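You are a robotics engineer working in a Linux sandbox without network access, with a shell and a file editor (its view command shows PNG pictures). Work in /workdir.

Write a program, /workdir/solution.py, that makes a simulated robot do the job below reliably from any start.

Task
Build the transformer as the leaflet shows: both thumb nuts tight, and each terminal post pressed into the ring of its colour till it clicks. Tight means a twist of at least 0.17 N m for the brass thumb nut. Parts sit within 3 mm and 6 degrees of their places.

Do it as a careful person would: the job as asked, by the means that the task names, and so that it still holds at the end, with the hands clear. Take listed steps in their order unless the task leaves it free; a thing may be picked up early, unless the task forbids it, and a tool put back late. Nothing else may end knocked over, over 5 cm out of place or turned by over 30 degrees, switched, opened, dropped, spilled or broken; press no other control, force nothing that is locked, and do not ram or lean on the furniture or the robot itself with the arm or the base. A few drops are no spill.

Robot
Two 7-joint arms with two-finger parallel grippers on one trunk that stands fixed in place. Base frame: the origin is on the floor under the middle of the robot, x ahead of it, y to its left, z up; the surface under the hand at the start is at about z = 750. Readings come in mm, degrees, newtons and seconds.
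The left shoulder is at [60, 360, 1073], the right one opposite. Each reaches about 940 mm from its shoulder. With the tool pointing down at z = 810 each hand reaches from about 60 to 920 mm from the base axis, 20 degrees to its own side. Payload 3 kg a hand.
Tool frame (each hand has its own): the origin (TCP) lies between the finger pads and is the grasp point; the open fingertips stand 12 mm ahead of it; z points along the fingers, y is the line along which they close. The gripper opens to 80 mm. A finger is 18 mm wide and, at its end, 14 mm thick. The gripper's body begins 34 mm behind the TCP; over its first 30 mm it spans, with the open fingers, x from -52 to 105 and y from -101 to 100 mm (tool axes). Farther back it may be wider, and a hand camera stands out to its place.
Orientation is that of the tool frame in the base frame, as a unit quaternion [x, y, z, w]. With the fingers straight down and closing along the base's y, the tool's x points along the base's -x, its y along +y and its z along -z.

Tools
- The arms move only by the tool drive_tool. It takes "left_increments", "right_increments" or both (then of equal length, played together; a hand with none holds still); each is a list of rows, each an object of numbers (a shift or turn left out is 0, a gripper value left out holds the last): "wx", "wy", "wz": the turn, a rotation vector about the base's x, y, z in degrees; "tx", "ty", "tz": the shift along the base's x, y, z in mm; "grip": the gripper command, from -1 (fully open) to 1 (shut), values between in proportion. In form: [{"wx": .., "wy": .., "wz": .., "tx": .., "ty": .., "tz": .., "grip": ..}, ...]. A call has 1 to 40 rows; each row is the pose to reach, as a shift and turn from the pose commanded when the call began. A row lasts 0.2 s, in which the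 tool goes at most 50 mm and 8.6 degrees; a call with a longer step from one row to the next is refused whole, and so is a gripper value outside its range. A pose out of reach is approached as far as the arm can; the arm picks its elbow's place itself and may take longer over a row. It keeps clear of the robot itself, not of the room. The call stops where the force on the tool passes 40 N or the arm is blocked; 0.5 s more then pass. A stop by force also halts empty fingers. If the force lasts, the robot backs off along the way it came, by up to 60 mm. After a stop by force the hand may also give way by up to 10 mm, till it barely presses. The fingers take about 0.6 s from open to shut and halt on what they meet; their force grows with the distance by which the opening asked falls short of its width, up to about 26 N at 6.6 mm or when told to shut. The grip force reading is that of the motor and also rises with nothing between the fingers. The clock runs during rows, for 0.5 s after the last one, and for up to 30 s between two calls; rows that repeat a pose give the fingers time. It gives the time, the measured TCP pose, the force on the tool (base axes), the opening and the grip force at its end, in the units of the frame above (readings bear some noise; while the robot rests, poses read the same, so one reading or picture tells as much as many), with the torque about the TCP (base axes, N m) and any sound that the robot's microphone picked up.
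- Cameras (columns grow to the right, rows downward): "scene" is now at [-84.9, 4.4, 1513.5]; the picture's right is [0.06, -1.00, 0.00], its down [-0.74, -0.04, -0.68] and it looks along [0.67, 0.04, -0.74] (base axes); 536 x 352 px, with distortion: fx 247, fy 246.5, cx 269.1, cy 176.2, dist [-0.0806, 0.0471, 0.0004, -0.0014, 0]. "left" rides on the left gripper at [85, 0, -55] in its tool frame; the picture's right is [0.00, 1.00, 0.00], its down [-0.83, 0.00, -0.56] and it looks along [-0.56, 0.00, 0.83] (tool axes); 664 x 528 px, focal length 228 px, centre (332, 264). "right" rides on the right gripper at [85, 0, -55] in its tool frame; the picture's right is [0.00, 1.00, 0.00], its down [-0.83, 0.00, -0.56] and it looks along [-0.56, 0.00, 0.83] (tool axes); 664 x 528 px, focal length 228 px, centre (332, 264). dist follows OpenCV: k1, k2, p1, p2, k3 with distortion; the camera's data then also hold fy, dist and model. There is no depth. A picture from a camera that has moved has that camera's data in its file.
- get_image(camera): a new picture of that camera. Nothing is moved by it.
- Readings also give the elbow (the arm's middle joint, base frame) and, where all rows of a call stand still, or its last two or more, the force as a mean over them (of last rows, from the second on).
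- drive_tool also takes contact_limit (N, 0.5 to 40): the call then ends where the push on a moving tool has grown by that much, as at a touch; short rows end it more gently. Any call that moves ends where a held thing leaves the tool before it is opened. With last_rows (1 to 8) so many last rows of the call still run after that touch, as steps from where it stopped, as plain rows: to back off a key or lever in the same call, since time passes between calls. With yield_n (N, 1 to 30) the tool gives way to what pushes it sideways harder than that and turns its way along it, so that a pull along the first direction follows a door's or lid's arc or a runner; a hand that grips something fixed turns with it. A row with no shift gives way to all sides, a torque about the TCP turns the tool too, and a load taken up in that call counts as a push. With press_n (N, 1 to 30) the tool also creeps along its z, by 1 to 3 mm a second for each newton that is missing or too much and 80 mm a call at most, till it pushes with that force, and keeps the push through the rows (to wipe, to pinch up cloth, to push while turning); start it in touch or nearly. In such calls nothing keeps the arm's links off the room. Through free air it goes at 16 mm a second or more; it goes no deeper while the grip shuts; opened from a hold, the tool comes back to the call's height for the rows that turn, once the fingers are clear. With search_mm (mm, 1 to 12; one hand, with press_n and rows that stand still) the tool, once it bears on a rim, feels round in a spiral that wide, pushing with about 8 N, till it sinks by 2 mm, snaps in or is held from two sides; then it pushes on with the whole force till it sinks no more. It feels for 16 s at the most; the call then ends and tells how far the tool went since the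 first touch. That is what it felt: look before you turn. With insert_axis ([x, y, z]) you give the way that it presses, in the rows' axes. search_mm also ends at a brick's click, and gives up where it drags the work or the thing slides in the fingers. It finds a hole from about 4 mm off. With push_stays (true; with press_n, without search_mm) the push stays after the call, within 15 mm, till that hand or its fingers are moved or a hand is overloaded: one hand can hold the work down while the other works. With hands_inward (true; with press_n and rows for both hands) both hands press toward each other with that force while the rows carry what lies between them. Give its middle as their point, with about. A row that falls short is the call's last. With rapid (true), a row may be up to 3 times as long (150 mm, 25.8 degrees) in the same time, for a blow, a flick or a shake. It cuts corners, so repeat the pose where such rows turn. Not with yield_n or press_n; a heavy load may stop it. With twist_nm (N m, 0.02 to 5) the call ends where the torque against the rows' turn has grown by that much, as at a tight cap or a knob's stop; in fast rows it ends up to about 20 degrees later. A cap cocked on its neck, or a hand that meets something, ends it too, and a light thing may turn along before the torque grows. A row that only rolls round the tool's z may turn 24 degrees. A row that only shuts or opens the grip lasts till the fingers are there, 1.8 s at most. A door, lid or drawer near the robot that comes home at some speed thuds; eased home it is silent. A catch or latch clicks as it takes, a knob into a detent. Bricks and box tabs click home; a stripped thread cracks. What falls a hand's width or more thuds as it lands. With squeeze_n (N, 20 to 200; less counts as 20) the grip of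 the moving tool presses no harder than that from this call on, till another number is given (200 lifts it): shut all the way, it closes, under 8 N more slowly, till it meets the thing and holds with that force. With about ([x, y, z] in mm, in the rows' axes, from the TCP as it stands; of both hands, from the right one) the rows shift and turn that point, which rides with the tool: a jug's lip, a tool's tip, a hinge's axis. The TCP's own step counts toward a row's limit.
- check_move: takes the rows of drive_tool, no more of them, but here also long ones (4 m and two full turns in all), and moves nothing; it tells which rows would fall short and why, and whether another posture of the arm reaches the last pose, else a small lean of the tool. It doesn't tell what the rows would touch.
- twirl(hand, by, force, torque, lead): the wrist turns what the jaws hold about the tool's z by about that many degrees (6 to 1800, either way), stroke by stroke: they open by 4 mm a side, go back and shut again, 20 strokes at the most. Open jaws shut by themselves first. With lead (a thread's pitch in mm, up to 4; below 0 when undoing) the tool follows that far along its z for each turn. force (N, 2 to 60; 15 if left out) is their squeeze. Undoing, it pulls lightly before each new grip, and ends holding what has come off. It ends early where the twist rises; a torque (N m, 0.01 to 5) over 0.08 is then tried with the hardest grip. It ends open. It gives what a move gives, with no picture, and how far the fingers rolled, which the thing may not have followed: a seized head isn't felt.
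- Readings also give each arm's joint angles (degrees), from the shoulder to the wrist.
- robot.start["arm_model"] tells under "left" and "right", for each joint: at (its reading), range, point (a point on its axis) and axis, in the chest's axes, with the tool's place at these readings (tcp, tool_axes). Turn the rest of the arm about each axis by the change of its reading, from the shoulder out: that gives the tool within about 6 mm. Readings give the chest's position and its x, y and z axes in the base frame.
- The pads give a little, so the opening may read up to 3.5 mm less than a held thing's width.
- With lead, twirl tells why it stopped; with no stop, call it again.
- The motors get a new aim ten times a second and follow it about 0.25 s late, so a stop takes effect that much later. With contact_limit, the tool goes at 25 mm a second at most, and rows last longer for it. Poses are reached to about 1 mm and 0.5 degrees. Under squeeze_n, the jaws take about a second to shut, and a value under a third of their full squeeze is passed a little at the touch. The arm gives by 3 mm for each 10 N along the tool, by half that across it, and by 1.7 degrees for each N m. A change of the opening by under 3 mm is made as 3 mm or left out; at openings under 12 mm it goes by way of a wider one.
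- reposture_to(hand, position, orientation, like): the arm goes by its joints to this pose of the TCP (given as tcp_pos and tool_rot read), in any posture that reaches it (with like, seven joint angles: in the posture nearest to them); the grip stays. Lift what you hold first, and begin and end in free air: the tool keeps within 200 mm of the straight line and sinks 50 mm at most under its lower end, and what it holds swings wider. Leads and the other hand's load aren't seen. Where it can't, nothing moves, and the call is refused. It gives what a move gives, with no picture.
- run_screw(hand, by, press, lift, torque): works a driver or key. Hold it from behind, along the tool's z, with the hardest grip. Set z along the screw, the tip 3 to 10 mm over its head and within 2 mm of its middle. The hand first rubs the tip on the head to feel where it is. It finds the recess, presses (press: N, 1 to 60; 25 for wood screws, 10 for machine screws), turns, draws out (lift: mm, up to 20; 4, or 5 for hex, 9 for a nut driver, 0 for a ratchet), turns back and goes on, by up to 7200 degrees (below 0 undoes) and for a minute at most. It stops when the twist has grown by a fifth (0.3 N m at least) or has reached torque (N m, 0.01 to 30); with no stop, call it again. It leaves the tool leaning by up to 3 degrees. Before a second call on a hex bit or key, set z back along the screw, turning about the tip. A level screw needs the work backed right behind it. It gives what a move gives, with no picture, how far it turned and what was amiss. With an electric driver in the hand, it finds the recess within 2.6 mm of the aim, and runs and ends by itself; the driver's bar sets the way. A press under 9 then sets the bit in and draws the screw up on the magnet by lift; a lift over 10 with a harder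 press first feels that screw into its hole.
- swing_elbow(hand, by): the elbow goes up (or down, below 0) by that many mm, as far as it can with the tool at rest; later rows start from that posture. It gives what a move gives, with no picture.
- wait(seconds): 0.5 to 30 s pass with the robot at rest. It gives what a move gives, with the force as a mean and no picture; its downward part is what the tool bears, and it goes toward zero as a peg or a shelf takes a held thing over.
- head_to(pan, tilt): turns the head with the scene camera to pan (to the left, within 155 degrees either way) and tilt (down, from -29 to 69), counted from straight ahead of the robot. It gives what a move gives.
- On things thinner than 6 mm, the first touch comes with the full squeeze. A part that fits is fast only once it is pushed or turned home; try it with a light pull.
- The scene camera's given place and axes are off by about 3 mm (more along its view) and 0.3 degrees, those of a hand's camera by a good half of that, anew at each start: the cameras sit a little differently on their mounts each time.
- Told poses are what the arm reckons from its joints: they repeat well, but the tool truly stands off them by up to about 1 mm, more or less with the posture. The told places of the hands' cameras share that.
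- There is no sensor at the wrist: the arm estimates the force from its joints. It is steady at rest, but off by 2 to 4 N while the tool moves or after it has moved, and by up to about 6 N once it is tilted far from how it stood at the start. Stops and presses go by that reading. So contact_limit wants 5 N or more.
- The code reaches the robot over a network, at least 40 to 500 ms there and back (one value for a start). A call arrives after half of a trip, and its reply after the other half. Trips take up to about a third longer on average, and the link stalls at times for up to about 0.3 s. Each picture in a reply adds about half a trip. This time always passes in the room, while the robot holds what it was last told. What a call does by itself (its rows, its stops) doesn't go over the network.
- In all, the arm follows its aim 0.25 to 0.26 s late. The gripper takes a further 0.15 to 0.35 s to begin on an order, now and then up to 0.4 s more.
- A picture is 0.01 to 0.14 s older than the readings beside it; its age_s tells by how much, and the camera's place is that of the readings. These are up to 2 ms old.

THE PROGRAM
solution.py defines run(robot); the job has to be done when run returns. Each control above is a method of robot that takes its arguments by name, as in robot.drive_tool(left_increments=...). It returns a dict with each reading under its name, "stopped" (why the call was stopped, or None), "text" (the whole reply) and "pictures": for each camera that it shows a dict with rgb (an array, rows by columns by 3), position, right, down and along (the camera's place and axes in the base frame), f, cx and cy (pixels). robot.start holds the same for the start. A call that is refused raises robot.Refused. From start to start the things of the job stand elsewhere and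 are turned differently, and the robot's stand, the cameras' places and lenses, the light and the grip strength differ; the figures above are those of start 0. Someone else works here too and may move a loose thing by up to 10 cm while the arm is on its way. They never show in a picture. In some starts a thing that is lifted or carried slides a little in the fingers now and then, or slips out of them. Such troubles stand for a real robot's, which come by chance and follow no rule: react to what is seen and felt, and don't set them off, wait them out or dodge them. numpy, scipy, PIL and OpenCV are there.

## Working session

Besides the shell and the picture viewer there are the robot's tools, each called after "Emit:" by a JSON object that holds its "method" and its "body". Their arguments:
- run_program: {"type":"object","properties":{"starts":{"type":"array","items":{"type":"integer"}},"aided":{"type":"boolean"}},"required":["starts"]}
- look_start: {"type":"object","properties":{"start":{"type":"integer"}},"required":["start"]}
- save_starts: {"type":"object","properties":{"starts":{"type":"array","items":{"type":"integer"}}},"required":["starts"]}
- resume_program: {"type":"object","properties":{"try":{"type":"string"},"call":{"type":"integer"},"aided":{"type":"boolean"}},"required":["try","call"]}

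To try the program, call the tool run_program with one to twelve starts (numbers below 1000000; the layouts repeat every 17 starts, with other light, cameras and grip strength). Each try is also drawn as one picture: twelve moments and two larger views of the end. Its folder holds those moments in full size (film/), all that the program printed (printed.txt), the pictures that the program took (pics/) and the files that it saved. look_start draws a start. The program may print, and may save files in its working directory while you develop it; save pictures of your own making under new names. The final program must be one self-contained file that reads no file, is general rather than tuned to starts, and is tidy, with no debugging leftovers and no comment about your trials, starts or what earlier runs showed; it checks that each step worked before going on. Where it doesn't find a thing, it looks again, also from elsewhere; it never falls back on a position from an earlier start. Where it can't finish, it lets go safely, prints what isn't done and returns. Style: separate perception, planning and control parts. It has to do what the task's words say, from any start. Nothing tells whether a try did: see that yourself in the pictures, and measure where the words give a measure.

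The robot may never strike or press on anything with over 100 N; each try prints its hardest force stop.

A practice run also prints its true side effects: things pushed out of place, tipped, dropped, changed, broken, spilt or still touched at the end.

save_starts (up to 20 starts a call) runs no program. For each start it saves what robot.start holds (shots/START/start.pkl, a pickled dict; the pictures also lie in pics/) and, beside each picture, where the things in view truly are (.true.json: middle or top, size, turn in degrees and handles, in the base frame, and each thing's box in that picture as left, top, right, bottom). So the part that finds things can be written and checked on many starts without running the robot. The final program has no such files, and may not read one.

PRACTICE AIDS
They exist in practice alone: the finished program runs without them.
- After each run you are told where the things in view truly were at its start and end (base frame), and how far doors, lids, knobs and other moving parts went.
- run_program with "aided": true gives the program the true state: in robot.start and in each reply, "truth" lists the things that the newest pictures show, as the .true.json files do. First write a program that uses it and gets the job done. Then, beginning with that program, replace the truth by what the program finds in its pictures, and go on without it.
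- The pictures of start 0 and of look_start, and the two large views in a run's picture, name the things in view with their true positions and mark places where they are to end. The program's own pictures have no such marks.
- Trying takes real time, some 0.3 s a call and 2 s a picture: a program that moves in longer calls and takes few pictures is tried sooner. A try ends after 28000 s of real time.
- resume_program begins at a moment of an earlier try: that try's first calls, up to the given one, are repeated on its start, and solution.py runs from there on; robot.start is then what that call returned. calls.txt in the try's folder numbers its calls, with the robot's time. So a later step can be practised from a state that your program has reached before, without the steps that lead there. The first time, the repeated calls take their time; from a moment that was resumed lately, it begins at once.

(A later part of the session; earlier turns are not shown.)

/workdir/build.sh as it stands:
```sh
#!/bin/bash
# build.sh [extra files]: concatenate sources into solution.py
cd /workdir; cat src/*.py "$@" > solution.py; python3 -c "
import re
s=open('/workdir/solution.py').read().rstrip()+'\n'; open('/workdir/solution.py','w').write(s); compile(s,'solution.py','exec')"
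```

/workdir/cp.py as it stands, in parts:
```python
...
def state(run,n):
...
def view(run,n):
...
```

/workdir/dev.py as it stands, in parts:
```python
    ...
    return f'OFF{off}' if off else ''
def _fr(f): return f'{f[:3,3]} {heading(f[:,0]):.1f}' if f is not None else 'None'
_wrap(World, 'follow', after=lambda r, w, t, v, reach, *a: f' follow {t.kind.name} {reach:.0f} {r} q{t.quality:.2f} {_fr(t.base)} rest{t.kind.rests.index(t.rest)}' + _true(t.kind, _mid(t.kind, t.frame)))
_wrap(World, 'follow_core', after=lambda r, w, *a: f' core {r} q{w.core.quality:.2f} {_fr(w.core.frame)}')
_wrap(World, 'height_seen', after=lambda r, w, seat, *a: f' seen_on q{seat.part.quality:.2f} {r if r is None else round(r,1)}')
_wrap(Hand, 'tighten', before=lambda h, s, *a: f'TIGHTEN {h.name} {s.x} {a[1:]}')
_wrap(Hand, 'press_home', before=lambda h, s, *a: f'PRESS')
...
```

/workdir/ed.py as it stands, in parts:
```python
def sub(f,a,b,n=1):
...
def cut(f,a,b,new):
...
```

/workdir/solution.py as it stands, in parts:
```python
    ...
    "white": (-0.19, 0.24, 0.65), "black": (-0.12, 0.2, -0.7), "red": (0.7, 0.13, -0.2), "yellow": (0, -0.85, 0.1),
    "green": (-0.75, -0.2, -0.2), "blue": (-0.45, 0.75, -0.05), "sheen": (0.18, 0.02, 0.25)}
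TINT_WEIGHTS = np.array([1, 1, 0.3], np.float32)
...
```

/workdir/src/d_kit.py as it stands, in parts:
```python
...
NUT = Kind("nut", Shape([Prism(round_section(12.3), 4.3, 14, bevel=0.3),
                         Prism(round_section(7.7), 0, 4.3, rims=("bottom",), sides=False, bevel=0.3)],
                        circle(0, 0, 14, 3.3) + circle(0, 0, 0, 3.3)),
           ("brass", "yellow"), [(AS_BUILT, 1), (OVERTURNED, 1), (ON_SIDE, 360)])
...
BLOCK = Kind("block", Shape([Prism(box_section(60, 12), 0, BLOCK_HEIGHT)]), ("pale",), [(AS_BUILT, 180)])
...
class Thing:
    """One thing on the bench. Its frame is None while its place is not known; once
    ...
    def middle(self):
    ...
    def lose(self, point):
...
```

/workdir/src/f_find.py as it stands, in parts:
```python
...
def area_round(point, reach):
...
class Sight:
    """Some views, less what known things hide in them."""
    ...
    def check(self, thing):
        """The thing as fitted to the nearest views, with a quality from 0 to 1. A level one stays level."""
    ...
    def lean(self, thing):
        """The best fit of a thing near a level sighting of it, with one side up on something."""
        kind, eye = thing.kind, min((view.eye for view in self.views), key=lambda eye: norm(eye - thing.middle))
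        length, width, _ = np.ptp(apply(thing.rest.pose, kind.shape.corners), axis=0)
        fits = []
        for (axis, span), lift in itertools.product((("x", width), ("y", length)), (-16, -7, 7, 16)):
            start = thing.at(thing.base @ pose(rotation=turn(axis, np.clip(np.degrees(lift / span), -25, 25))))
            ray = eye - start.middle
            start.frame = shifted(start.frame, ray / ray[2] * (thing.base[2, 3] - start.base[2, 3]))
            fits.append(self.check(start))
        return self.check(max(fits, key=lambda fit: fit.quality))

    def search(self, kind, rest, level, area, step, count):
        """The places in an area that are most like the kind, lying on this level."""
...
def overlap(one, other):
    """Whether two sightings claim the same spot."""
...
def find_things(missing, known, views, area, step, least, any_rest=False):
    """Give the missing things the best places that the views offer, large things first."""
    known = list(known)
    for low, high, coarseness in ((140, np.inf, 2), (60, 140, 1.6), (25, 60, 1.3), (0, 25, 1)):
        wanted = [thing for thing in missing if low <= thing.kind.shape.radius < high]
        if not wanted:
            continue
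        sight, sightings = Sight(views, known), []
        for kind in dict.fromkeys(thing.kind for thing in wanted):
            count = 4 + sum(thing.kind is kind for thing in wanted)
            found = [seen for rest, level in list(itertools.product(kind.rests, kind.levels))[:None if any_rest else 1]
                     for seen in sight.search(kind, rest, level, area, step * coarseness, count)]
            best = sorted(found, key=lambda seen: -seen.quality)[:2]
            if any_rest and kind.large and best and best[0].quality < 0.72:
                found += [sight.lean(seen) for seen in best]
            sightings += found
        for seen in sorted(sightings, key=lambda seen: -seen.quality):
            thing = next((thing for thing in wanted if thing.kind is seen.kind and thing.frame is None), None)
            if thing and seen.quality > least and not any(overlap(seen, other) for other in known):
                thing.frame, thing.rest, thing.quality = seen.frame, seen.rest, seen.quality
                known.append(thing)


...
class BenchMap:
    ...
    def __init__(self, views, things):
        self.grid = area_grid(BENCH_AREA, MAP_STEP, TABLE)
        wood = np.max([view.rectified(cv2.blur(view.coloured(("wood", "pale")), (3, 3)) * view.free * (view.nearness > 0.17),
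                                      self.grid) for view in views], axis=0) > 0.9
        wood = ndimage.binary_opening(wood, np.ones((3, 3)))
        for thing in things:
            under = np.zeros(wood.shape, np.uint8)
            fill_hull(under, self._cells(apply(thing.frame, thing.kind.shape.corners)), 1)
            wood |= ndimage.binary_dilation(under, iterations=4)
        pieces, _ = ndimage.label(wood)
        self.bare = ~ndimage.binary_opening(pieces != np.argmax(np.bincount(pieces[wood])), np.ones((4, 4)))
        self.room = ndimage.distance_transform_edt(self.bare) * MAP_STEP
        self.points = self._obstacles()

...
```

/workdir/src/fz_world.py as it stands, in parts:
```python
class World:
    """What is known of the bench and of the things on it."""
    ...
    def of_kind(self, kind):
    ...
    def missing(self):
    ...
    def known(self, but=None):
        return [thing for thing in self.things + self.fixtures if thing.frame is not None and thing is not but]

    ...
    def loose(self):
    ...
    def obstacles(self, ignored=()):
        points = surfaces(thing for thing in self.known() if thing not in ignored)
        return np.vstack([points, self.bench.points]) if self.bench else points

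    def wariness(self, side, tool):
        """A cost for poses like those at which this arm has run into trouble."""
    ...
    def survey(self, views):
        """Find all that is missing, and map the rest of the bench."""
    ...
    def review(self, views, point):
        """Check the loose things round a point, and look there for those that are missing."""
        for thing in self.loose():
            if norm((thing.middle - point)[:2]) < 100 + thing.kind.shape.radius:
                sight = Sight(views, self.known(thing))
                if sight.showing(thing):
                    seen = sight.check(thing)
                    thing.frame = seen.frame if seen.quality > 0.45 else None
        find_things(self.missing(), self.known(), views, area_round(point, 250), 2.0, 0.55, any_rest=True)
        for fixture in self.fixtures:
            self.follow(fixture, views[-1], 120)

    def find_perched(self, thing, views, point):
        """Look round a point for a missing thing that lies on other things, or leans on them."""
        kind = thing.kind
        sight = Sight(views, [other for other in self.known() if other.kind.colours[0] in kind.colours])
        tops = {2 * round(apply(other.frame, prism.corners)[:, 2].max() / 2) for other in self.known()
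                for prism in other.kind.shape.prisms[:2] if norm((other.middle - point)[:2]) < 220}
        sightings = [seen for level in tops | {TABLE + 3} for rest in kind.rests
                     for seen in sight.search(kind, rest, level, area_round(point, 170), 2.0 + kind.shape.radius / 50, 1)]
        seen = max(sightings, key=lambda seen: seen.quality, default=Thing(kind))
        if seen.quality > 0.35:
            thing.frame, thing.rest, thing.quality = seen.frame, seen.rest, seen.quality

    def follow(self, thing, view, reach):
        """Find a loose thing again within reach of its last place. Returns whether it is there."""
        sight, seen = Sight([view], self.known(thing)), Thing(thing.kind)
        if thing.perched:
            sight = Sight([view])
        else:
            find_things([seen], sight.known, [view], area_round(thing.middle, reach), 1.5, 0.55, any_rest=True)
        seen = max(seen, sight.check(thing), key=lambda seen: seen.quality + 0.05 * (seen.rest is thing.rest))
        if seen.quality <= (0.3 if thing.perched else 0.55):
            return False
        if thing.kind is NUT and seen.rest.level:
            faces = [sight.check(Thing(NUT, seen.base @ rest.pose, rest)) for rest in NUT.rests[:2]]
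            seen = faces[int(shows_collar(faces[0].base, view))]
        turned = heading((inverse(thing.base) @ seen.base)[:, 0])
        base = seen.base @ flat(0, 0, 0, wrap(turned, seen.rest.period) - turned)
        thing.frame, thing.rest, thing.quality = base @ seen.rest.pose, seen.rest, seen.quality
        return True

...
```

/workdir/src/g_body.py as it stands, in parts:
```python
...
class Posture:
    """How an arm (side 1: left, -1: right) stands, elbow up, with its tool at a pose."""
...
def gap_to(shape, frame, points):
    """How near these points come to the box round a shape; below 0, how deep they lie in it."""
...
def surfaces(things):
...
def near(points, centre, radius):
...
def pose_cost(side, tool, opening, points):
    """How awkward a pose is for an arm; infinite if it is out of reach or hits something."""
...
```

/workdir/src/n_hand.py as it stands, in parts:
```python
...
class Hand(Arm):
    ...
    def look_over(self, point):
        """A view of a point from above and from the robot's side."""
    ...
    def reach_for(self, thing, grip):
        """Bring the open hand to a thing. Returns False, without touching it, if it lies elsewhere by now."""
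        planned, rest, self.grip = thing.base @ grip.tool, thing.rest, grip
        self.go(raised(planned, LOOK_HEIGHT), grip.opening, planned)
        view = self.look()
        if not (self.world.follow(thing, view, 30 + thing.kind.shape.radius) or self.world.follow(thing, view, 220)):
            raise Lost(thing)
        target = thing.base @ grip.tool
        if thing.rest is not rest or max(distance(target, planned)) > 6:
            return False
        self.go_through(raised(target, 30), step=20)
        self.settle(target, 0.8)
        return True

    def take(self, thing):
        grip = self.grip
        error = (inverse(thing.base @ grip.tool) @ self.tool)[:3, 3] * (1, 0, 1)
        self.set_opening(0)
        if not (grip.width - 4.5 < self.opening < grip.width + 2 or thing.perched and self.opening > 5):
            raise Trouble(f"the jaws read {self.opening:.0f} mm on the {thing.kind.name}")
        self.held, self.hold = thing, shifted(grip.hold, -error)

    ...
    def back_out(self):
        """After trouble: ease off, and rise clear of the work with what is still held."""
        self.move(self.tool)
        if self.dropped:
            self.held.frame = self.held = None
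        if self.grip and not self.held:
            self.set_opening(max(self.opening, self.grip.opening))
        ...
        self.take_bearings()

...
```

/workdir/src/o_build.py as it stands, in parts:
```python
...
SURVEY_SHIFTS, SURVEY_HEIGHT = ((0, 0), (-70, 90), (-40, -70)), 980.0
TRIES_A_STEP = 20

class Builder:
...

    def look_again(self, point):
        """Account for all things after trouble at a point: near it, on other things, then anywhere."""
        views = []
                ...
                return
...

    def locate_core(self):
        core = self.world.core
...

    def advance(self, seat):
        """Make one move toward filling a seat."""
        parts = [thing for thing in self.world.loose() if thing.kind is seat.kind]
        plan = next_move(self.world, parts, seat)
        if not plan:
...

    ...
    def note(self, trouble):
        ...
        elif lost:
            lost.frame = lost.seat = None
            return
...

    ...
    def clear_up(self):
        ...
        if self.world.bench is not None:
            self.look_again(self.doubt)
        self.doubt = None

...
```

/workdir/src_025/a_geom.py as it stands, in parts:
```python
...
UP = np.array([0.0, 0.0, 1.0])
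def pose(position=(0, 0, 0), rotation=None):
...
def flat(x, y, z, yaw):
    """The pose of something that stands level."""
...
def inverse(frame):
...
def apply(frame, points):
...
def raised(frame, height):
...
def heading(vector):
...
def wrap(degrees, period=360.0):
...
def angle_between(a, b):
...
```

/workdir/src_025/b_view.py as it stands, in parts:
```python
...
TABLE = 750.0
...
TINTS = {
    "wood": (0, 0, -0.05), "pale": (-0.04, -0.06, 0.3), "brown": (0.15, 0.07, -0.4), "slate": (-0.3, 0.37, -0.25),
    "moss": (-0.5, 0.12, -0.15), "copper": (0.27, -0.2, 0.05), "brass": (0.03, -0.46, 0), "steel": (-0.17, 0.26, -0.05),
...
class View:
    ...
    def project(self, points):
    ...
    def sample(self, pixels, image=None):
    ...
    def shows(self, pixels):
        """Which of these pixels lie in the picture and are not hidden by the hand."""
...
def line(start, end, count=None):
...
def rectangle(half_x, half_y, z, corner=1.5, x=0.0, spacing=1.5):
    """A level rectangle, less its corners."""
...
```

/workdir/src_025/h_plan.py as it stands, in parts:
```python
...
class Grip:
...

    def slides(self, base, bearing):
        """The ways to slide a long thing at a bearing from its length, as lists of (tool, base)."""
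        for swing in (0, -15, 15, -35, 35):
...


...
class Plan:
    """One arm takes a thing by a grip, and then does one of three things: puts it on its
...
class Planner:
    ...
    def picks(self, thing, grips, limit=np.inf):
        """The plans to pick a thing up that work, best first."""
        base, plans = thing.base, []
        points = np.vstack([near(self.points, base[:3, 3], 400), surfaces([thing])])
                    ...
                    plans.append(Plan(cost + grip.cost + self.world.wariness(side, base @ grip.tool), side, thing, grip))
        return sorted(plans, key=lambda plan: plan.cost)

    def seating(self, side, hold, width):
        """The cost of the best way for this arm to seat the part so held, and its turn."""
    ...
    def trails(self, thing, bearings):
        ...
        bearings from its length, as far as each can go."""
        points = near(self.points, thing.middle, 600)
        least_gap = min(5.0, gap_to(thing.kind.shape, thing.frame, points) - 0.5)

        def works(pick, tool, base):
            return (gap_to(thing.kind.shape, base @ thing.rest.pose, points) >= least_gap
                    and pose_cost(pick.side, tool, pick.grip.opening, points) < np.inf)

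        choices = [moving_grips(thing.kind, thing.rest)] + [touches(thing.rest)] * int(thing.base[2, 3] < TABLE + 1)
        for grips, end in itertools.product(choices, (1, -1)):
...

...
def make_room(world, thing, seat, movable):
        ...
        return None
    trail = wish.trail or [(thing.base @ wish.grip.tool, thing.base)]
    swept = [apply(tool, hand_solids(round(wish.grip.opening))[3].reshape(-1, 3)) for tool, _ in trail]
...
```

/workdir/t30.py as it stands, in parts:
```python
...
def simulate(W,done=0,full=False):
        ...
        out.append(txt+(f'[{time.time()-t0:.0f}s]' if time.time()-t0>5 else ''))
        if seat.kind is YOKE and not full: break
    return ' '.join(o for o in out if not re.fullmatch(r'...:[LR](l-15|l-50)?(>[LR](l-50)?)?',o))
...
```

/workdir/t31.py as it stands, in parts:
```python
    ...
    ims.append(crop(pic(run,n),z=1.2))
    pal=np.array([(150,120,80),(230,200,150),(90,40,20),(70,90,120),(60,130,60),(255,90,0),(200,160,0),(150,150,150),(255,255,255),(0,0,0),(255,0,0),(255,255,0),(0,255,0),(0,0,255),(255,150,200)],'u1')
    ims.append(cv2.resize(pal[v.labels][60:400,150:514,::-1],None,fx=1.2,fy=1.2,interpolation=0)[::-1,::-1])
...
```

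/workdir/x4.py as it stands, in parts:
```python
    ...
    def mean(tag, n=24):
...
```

View /workdir/v.png

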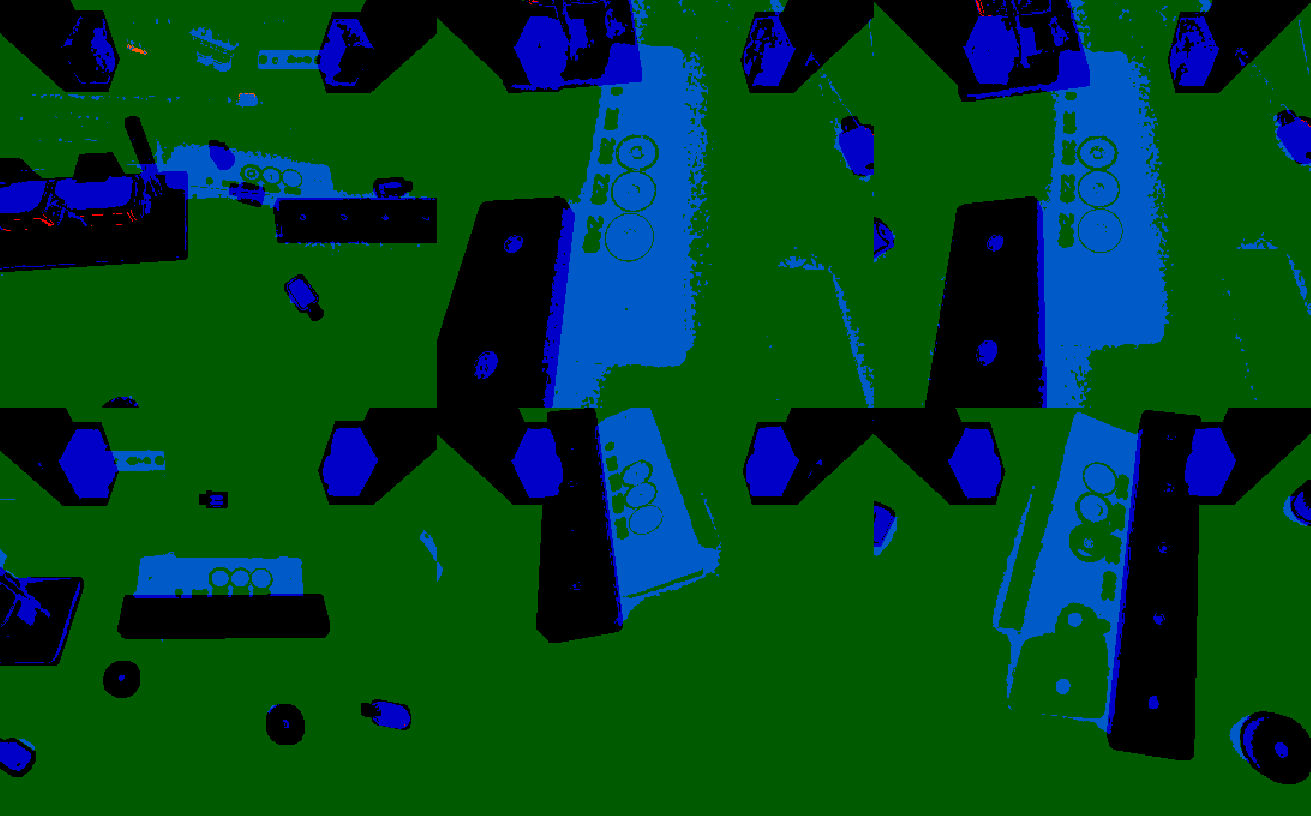

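```bash
cd /workdir && export OMP_NUM_THREADS=1; cat > t34.py <<'E'
from cp import *
B,S=[],[]
for run in sorted(os.listdir('runs')):
    if run[:3] not in ('018','025','026'): continue
    L=open(f'runs/{run}/log.txt').read().split('\n')
    ns=[int(re.search(r'#(\d+)',L[i-1]).group(1)) for i,l in enumerate(L) if l.startswith(' follow board') and 'True' in l and 'image' in L[i-1] and 'tilt0' in l]
    for n in ns[:2]:
        try: v,w,_,_=view(run,n)
        except Exception as e: continue
        w.follow(w.board,v,120); f=w.board.frame
        def tint(P):
            px=v.project(apply(f,P)); px=px[v.shows(px)]; logs=np.log(v.sample(px)+4)
            return np.c_[logs[:,0]-logs[:,1],logs[:,2]-logs[:,1],logs.mean(1)]-v.wood
        b=tint((line((-85,18,8),(85,18,8))+line((-66,-20,8),(-66,20,8))+line((66,-20,8),(66,20,8))).points)
        s=tint(rectangle(92,27,8).points); s=s[s[:,2]<-.45]
        print(run,n,np.percentile(b,[10,50,90],axis=0).T.round(2).tolist(),'| shade',len(s),np.percentile(s,[10,50,90],axis=0).T.round(2).tolist() if len(s)>15 else '')
E
python3 t34.py
```

```text
018_start1 231 [[0.12, 0.16, 0.2], [0.04, 0.08, 0.1], [-0.63, -0.49, -0.41]] | shade 163 [[-0.02, 0.01, 0.03], [-0.08, -0.05, 0.03], [-0.88, -0.73, -0.54]]
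018_start1 243 [[0.05, 0.14, 0.19], [0.06, 0.1, 0.15], [-0.59, -0.55, -0.41]] | shade 86 [[0.0, 0.01, 0.03], [-0.05, -0.03, 0.0], [-0.73, -0.58, -0.48]]
018_start12 229 [[0.09, 0.12, 0.21], [0.03, 0.11, 0.13], [-0.57, -0.39, -0.34]] | shade 38 [[-0.0, 0.01, 0.03], [-0.06, -0.03, 0.01], [-0.76, -0.65, -0.48]]
018_start14 233 [[0.1, 0.13, 0.21], [0.03, 0.1, 0.12], [-0.55, -0.35, -0.26]] | shade 25 [[0.0, 0.02, 0.02], [-0.06, -0.05, -0.03], [-0.67, -0.61, -0.49]]
018_start6 298 [[0.07, 0.09, 0.21], [0.03, 0.13, 0.15], [-0.59, -0.31, -0.25]] | shade 72 [[-0.02, 0.03, 0.04], [-0.05, -0.02, 0.05], [-0.81, -0.64, -0.52]]
018_start7 248 [[0.11, 0.13, 0.2], [0.04, 0.1, 0.11], [-0.5, -0.33, -0.27]] | shade 41 [[-0.03, 0.03, 0.03], [-0.05, -0.03, 0.09], [-0.63, -0.58, -0.48]]
025_start1 270 [[0.13, 0.16, 0.19], [0.04, 0.08, 0.1], [-0.62, -0.49, -0.41]] | shade 165 [[-0.02, 0.0, 0.02], [-0.08, -0.05, 0.03], [-0.88, -0.7, -0.55]]
025_start1 401 [[0.15, 0.17, 0.22], [0.02, 0.07, 0.09], [-0.47, -0.43, -0.38]] | shade 89 [[0.0, 0.02, 0.06], [-0.13, -0.05, -0.01], [-0.91, -0.69, -0.59]]
025_start3 288 [[0.04, 0.11, 0.19], [0.05, 0.13, 0.16], [-0.56, -0.33, -0.13]] | shade 124 [[-0.0, 0.02, 0.03], [-0.07, -0.05, 0.04], [-0.71, -0.53, -0.47]]
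025_start3 297 [[0.04, 0.14, 0.23], [0.02, 0.11, 0.22], [-0.66, -0.61, -0.13]] | shade 96 [[0.01, 0.03, 0.04], [-0.08, -0.02, 0.02], [-0.74, -0.53, -0.49]]
025_start4 319 [[0.11, 0.13, 0.2], [0.04, 0.09, 0.11], [-0.54, -0.41, -0.34]] | shade 26 [[-0.01, 0.01, 0.02], [-0.07, -0.04, 0.06], [-0.6, -0.54, -0.47]]
026_start10 398 [[0.1, 0.15, 0.2], [0.04, 0.08, 0.12], [-0.47, -0.39, -0.33]] | shade 91 [[-0.01, 0.02, 0.05], [-0.09, -0.05, -0.02], [-0.77, -0.72, -0.65]]
026_start11 352 [[0.13, 0.17, 0.24], [-0.0, 0.07, 0.09], [-0.62, -0.56, -0.4]] | shade 110 [[-0.01, 0.01, 0.02], [-0.05, -0.04, 0.01], [-0.75, -0.68, -0.54]]
026_start11 531 [[0.1, 0.13, 0.15], [0.09, 0.11, 0.12], [-0.56, -0.5, -0.45]] | shade 220 [[0.0, 0.07, 0.11], [-0.08, -0.02, 0.01], [-1.18, -0.81, -0.59]]
026_start14 341 [[0.09, 0.13, 0.21], [0.04, 0.1, 0.13], [-0.51, -0.36, -0.28]] | shade 26 [[-0.0, 0.01, 0.03], [-0.06, -0.04, -0.01], [-0.64, -0.57, -0.48]]
026_start14 358 [[0.11, 0.15, 0.21], [0.05, 0.09, 0.12], [-0.54, -0.4, -0.35]] | shade 2 
026_start8 369 [[0.1, 0.12, 0.21], [0.03, 0.08, 0.11], [-0.61, -0.37, -0.23]] | shade 79 [[-0.02, 0.02, 0.04], [-0.05, 0.01, 0.06], [-0.61, -0.54, -0.48]]
026_start8 412 [[0.1, 0.13, 0.21], [0.02, 0.08, 0.11], [-0.64, -0.42, -0.33]] | shade 77 [[-0.01, 0.04, 0.07], [-0.07, -0.04, 0.04], [-1.12, -0.88, -0.55]]
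```

```bash
cd /workdir && export OMP_NUM_THREADS=1; cat > t35.py <<'E'
"survey regression: redo the first survey of runs and compare with the logged state"
from cp import *
import time
Q=collections.defaultdict(list)
for run in sys.argv[1:]:
    S,_=pickle.load(open(f'runs/{run}/states.pkl','rb')); ns=sorted(k for k in S if k>0)[2:10]
    views=[view(run,n)[0] for n in ns]; old=state(run,max(k for k in S if k<0))[0]
    w=World(); w.survey(views)
    bad=[t.kind.name for t in w.things if t.frame is None or min(norm(o.middle-t.middle) for o in old.of_kind(t.kind) if o.frame is not None)>3]
    for t in w.things: Q[t.kind.name].append(t.quality)
    print(run,bad,len(w.bench.points),len(old.bench.points),flush=True)
print({k:(round(min(v),2),round(np.mean(v),2)) for k,v in Q.items()})
E
R="026_start10 026_start11 026_start14 026_start8 025_start1 025_start3 025_start4 018_start6 018_start7 018_start12"; python3 t35.py $R | tail -1; python3 - <<'E'
from ed import *
sub('b','"brown": (0.15, 0.07, -0.4)','"brown": (0.14, 0.1, -0.4)')
sub('b','"sheen": (0.18, 0.02, 0.25)}','"sheen": (0.18, 0.02, 0.25), "shade": (0.02, -0.04, -0.65)}')
sub('f','("wood", "pale")','("wood", "pale", "shade")')
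sub('t31.py','(255,150,200)],','(255,150,200),(60,60,30)],')
E
./build.sh dev.py; python3 t35.py $R; python3 t33.py | grep -A1 -E "start10" | head -20
```

```text
{'core': (np.float64(0.78), np.float64(0.83)), 'board': (0.78, np.float64(0.85)), 'yoke': (np.float64(0.68), np.float64(0.79)), 'rack': (0.71, np.float64(0.85)), 'taped coil': (np.float64(0.83), np.float64(0.9)), 'copper coil': (np.float64(0.82), np.float64(0.86)), 'spacer': (np.float64(0.74), np.float64(0.84)), 'sleeve': (0.7, np.float64(0.81)), 'nut': (np.float64(0.73), np.float64(0.85)), 'black post': (np.float64(0.73), np.float64(0.75)), 'red post': (np.float64(0.65), np.float64(0.78)), 'yellow post': (0.57, np.float64(0.82)), 'green post': (np.float64(0.67), np.float64(0.75)), 'blue post': (np.float64(0.69), np.float64(0.73))}
026_start10 [] 8260 9303
026_start11 [] 7928 7394
026_start14 [] 7412 8723
026_start8 [] 9091 8486
025_start1 [] 5981 8553
025_start3 [] 5258 6158
025_start4 [] 6227 7010
018_start6 [] 7749 7919
018_start7 [] 7984 9416
018_start12 [] 7559 7870
{'core': (np.float64(0.78), np.float64(0.83)), 'board': (0.81, np.float64(0.85)), 'yoke': (np.float64(0.66), np.float64(0.77)), 'rack': (0.71, np.float64(0.85)), 'taped coil': (np.float64(0.82), np.float64(0.89)), 'copper coil': (0.82, np.float64(0.86)), 'spacer': (np.float64(0.74), np.float64(0.84)), 'sleeve': (0.7, np.float64(0.81)), 'nut': (np.float64(0.73), np.float64(0.85)), 'black post': (np.float64(0.69), np.float64(0.71)), 'red post': (np.float64(0.65), np.float64(0.78)), 'yellow post': (np.float64(0.81), np.float64(0.84)), 'green post': (np.float64(0.66), np.float64(0.75)), 'blue post': (np.float64(0.69), np.float64(0.73))}
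026_start10 410 q0.75 [-5.37  0.58 12.  ] -98 -> q0.81 [-0.07  0.28  0.64] 3 [0.82 0.78]
026_start10 410 q0.48 [ 6.8  94.47 12.  ] -98 -> q0.45 [ 4.97 95.51 11.3 ] 5 [0.53 0.56]
026_start10 410 q0.83 [1.69 0.03 0.  ] -98 -> q0.81 [-0.07  0.28  0.68] 3 [0.82 0.78]
026_start10 410 q0.51 [14.56 87.53  0.  ] -98 -> q0.47 [12.64 87.71 -1.32] 4 [0.57 0.58]
026_start10 443 q0.56 [ 2.42  0.55 12.  ] -95 -> q0.53 [ 1.1  -0.68  9.13] 14 [0.84 0.95]
026_start10 443 q0.39 [ 6.97 66.67 12.  ] -97 -> q0.32 [ 6.24 64.41 11.69] 10 [0.47 0.84]
026_start10 443 q0.00 [ -7.2 -67.2  12. ] -96 -> q0.00 [ -5.16 -68.59  15.63] 19 [0.41 0.33]
026_start10 443 q0.72 [0.1  0.15 0.  ] -96 -> q0.84 [0.07 0.12 0.54] 3 [0.91 0.95]
026_start10 443 q0.38 [ 7.53 65.36  0.  ] -96 -> q0.41 [ 6.02 53.25  6.88] 9 [0.56 0.89]
026_start10 443 q0.00 [ -7.2 -67.2   0. ] -96 -> q0.00 [ -5.23 -68.47   3.63] 19 [0.39 0.36]
026_start10 518 q0.70 [-0.29 -2.69 12.  ] -96 -> q0.84 [-0.03  0.39  0.38] 3 [0.87 0.96]
026_start10 518 q0.40 [ 6.11 64.08 12.  ] -97 -> q0.46 [ 6.78 65.04  4.4 ] 4 [0.52 0.88]
026_start10 518 q0.00 [-12.  -69.6  12. ] -100 -> q0.00 [-10.9  -71.12  15.63] 19 [0.37 0.33]
026_start10 518 q0.72 [0.23 0.37 0.  ] -97 -> q0.84 [-0.03  0.39  0.38] 3 [0.87 0.96]
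026_start10 518 q0.41 [ 6.36 64.59  0.  ] -95 -> q0.45 [ 5.53 52.85  3.51] 3 [0.57 0.89]
025_start1 281 q0.71 [-4.17  0.76  9.  ] -90 -> q0.83 [-0.27  0.78  0.84] 18 [0.85 0.83]
```

```bash
cd /workdir && export OMP_NUM_THREADS=1; python3 - <<'E'
from ed import *
sub('f','best[0].quality < 0.72','best[0].quality < 0.8')
sub('f','''            if thing and seen.quality > least and not any(overlap(seen, other) for other in known):
''','''            rivals = [other for other in known if other.kind is seen.kind or not seen.tilted]
            if thing and seen.quality > least and not any(overlap(seen, other) for other in rivals):
''')
sub('f','''        return self.check(max(fits, key=lambda fit: fit.quality))
''','''        seen = self.check(max(fits, key=lambda fit: fit.quality))
        return seen if seen.middle[2] > TABLE + thing.rest.top / 2 + 2 else thing
''')
sub('fz','''for thing in self.things + self.fixtures if thing.frame is not None and thing is not but]''','''for thing in self.things if thing.frame is not None and thing is not but]''')
sub('fz','''points = surfaces(thing for thing in self.known() if thing not in ignored)''','''points = surfaces(thing for thing in self.known() + self.fixtures if thing not in ignored)''')
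sub('fz','''                    thing.frame = seen.frame if seen.quality > 0.45 else None
''','''                    if seen.quality > 0.45:
                        thing.frame = seen.frame
                    else:
                        thing.lose(thing.middle)
''')
cut('fz','    def find_perched(','        if thing.kind is NUT and seen.rest.level','''    def find_perched(self, thing, views):
        """Look round the place where a thing was lost, for it to lie on other things."""
        kind, point = thing.kind, thing.lost_at
        sight = Sight(views, [other for other in self.known() if other.kind.colours[0] in kind.colours])
        tops = {2 * round(apply(other.frame, prism.corners)[:, 2].max() / 2) for other in self.known() + self.fixtures
                for prism in other.kind.shape.prisms[:2] if norm((other.middle - point)[:2]) < 220}
        sightings = [seen for level in tops | {TABLE + 3} for rest in kind.rests
                     for seen in sight.search(kind, rest, level, area_round(point, 170), 2.0 + kind.shape.radius / 50, 1)]
        if kind.large:
            sightings += [sight.lean(seen) for seen in sorted(sightings, key=lambda seen: -seen.quality)[:3]]
        seen = max(sightings, key=lambda seen: seen.quality, default=Thing(kind))
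        if seen.quality > (0.5 if kind.large else 0.35):
            thing.frame, thing.rest, thing.quality = seen.frame, seen.rest, seen.quality

    def follow(self, thing, view, reach):
        """Find a loose thing again within reach of its last place. Returns whether it is there."""
        seen, known = Thing(thing.kind), self.known(thing)
        find_things([seen], known, [view], area_round(thing.middle, reach), 1.5, 0.55, any_rest=True)
        sight = Sight([view], [] if thing.perched else known)
        seen = max(sight.check(thing), seen, key=lambda seen: seen.quality + 0.05 * (seen.rest is thing.rest))
        if seen.quality <= (0.55 if not thing.perched else 0.45 if thing.kind.large else 0.3):
            return False
''')
sub('fz','''        base = seen.base @ flat(0, 0, 0, wrap(turned, seen.rest.period) - turned)
        thing.frame, thing.rest, thing.quality = base @ seen.rest.pose, seen.rest, seen.quality
''','''        alike = inverse(seen.rest.pose) @ flat(0, 0, 0, wrap(turned, seen.rest.period) - turned) @ seen.rest.pose
        thing.frame, thing.rest, thing.quality = seen.frame @ alike, seen.rest, seen.quality
''')
# planning
sub('h','''    def slides(self, base, bearing):
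        """The ways to slide''','''    def on(self, thing):
        return thing.base @ self.tool

    def slides(self, base, bearing):
        """The ways to slide''')
sub('h','''    def slides(self, base, bearing):
        way, trail''','''    def on(self, thing):
        base = thing.base
        top = near(surfaces([thing]), apply(base, (self.along, 0, 0)), 18)[:, 2].max()
        return raised(base @ self.tool, top - base[2, 3] - thing.rest.top)

    def slides(self, base, bearing):
        way, trail''')
cut('h','        base, plans = thing.base, []','        return sorted(plans, key=lambda plan: plan.cost)\n\n    def seating','''        plans, points = [], np.vstack([near(self.points, thing.middle, 400), surfaces([thing])])
        for grip in sorted(grips, key=lambda grip: grip.cost):
            if len(plans) >= limit and grip.cost > sorted(plan.cost for plan in plans)[limit - 1]:
                break
            tool = grip.on(thing)
            for side in (1, -1):
                cost = pose_cost(side, tool, grip.opening, points)
                if cost < np.inf and Posture(side, raised(tool, 80)).stretch < 716:
                    plans.append(Plan(cost + grip.cost + self.world.wariness(side, tool), side, thing, grip))
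''')
sub('h','''        points = near(self.points, thing.middle, 600)
        least_gap''','''        points, lying = near(self.points, thing.middle, 600), inverse(thing.base) @ thing.frame
        least_gap''')
sub('h','''            return (gap_to(thing.kind.shape, base @ thing.rest.pose, points) >= least_gap''','''            return (gap_to(thing.kind.shape, base @ lying, points) >= least_gap''')
sub('h','int(thing.base[2, 3] < TABLE + 1)','int(thing.base[2, 3] < TABLE + 6)')
sub('h','[(thing.base @ wish.grip.tool, thing.base)]','[(wish.grip.on(thing), thing.base)]')
# hand
sub('n','planned, rest, self.grip = thing.base @ grip.tool, thing.rest, grip','planned, lying, self.grip = grip.on(thing), (thing.rest, thing.perched), grip')
sub('n','''        target = thing.base @ grip.tool
        if thing.rest is not rest or max''','''        target = grip.on(thing)
        if (thing.rest, thing.perched) != lying or max''')
sub('n','inverse(thing.base @ grip.tool)','inverse(grip.on(thing))')
sub('n','''        if not (grip.width - 4.5 < self.opening < grip.width + 2 or thing.perched and self.opening > 5):
''','''        less, more = (0.45 * grip.width, 6) if thing.perched else (4.5, 2)
        if not grip.width - less < self.opening < grip.width + more:
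''')
sub('n','''            self.held.frame = self.held = None
''','''            self.held.lose(self.tool[:3, 3])
            self.held = None
''')
# builder
cut('o','    def look_again(self, point):','    def locate_core','''    def look_round(self, point):
        """Look at a point from up to three sides, till all things are accounted for. Returns the views."""
        views, aside = [], np.r_[next(self.shifts), 0] / 2
        for shift in ((0, 0, 0), (70, 110, 0), (70, -110, 0)):
            views.append(self.look_over(point + aside + shift))
            self.world.review(views, point)
            if not self.world.missing():
                break
        return views

    def find_again(self, thing):
        """Look for a missing thing: all over the bench, where it was lost, and on other things there."""
        self.survey()
        if thing.frame is None and thing.lost_at is not None:
            views = self.look_round(thing.lost_at)
            if thing.frame is None:
                self.world.find_perched(thing, views)

''')
sub('o','''        parts = [thing for thing in self.world.loose() if thing.kind is seat.kind]
''','''        for thing in self.world.of_kind(seat.kind):
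            if thing.frame is None:
                self.find_again(thing)
        parts = [thing for thing in self.world.loose() if thing.kind is seat.kind]
''')
sub('o','lost.frame = lost.seat = None','lost.lose(self.doubt)')
sub('o','self.look_again(self.doubt)','self.look_round(self.doubt)')
sub('o','TRIES_A_STEP = 20','TRIES_A_STEP = 30')
sub('dev.py','''after=lambda r, w, t, v, reach, *a: f' follow {t.kind.name} {reach:.0f} {r} q{t.quality:.2f} {_fr(t.base)} rest{t.kind.rests.index(t.rest)}\'''','''after=lambda r, w, t, v, reach, *a: ' block' if t.kind is BLOCK else f' follow {t.kind.name} {reach:.0f} {r} q{t.quality:.2f} {_fr(t.base)} rest{t.kind.rests.index(t.rest)}' + f' TILTED{_tilt(t):.0f}' * t.tilted''')
sub('dev.py','def _fr(f)','def _tilt(t): return angle_between(t.frame[:3, :3] @ t.rest.pose[2, :3], UP)\ndef _fr(f)')
sub('dev.py',"f'TIGHTEN {h.name} {s.x} {a[1:]}'","f'TIGHTEN {h.name} {s.x} {a[1]} fully={int(a[2])}'")
sub('ev','perched|','perched|TILTED|') if 0 else None
E
sed -i 's/perched|/perched|TILTED|/' ev; ./build.sh dev.py; cat > t36.py <<'E'
from t30 import *
import time
for run,n,true in (('026_start10',443,(750,-159,754)),('026_start11',428,(692,-348,758)),('026_start11',507,(711,-346,758)),('025_start1',357,(790,-182,757))):
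    v,w,_,_=view(run,n); t0=time.time()
    for t in w.loose():
        if t.perched and t is not w.board: t.frame=None
    ok=w.follow(w.board,v,121); b=w.board; w.follow(w.fixtures[0],v,120)
    print(run,n,ok,f'q{b.quality:.2f} err{b.middle-true-(0,0,4)} tilt {angle_between(b.frame[:3,2],UP):.1f} base {b.base[2,3]:.1f} yaw {heading(b.base[:,0]):.0f}',f'{time.time()-t0:.1f}s',simulate(w))
E
sed -i 's/if seat.kind is YOKE and not full: break/if seat.kind is BOARD and not full: break/' t30.py; python3 t36.py
```

```text
026_start10 443 True q0.84 err[0.07 0.11 0.53] tilt 2.9 base 750.0 yaw -96 2.1s 
026_start11 428 True q0.83 err[-0.04 -0.8   0.83] tilt 20.9 base 750.0 yaw -87 2.8s boa:RT79~150>R
026_start11 507 True q0.79 err[ 0.3   0.32 -0.03] tilt 18.2 base 750.0 yaw -86 2.8s boa:RT79~150>R
025_start1 357 True q0.81 err[-0.16 -0.43  1.43] tilt 18.7 base 750.6 yaw -90 2.1s boa:RT79~120>R>L
```

```bash
cd /workdir && ./build.sh dev.py stress.py && python3 lint.py | tail -5
```

```text
undefined set()
unused names set()
unused attrs set()
foreign attrs ['T', 'accumulate', 'append', 'argmax', 'as_euler', 'as_matrix', 'as_quat', 'as_rotvec', 'astype', 'check_move', 'drive_tool', 'fromkeys', 'get', 'get_image', 'group', 'insert', 'inv', 'items', 'join', 'max', 'mean', 'min', 'query', 'ravel', 'reposture_to', 'reshape', 'solve', 'start', 'sum', 'swing_elbow', 'tolist', 'values']
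long lines 0 lines 2163
```

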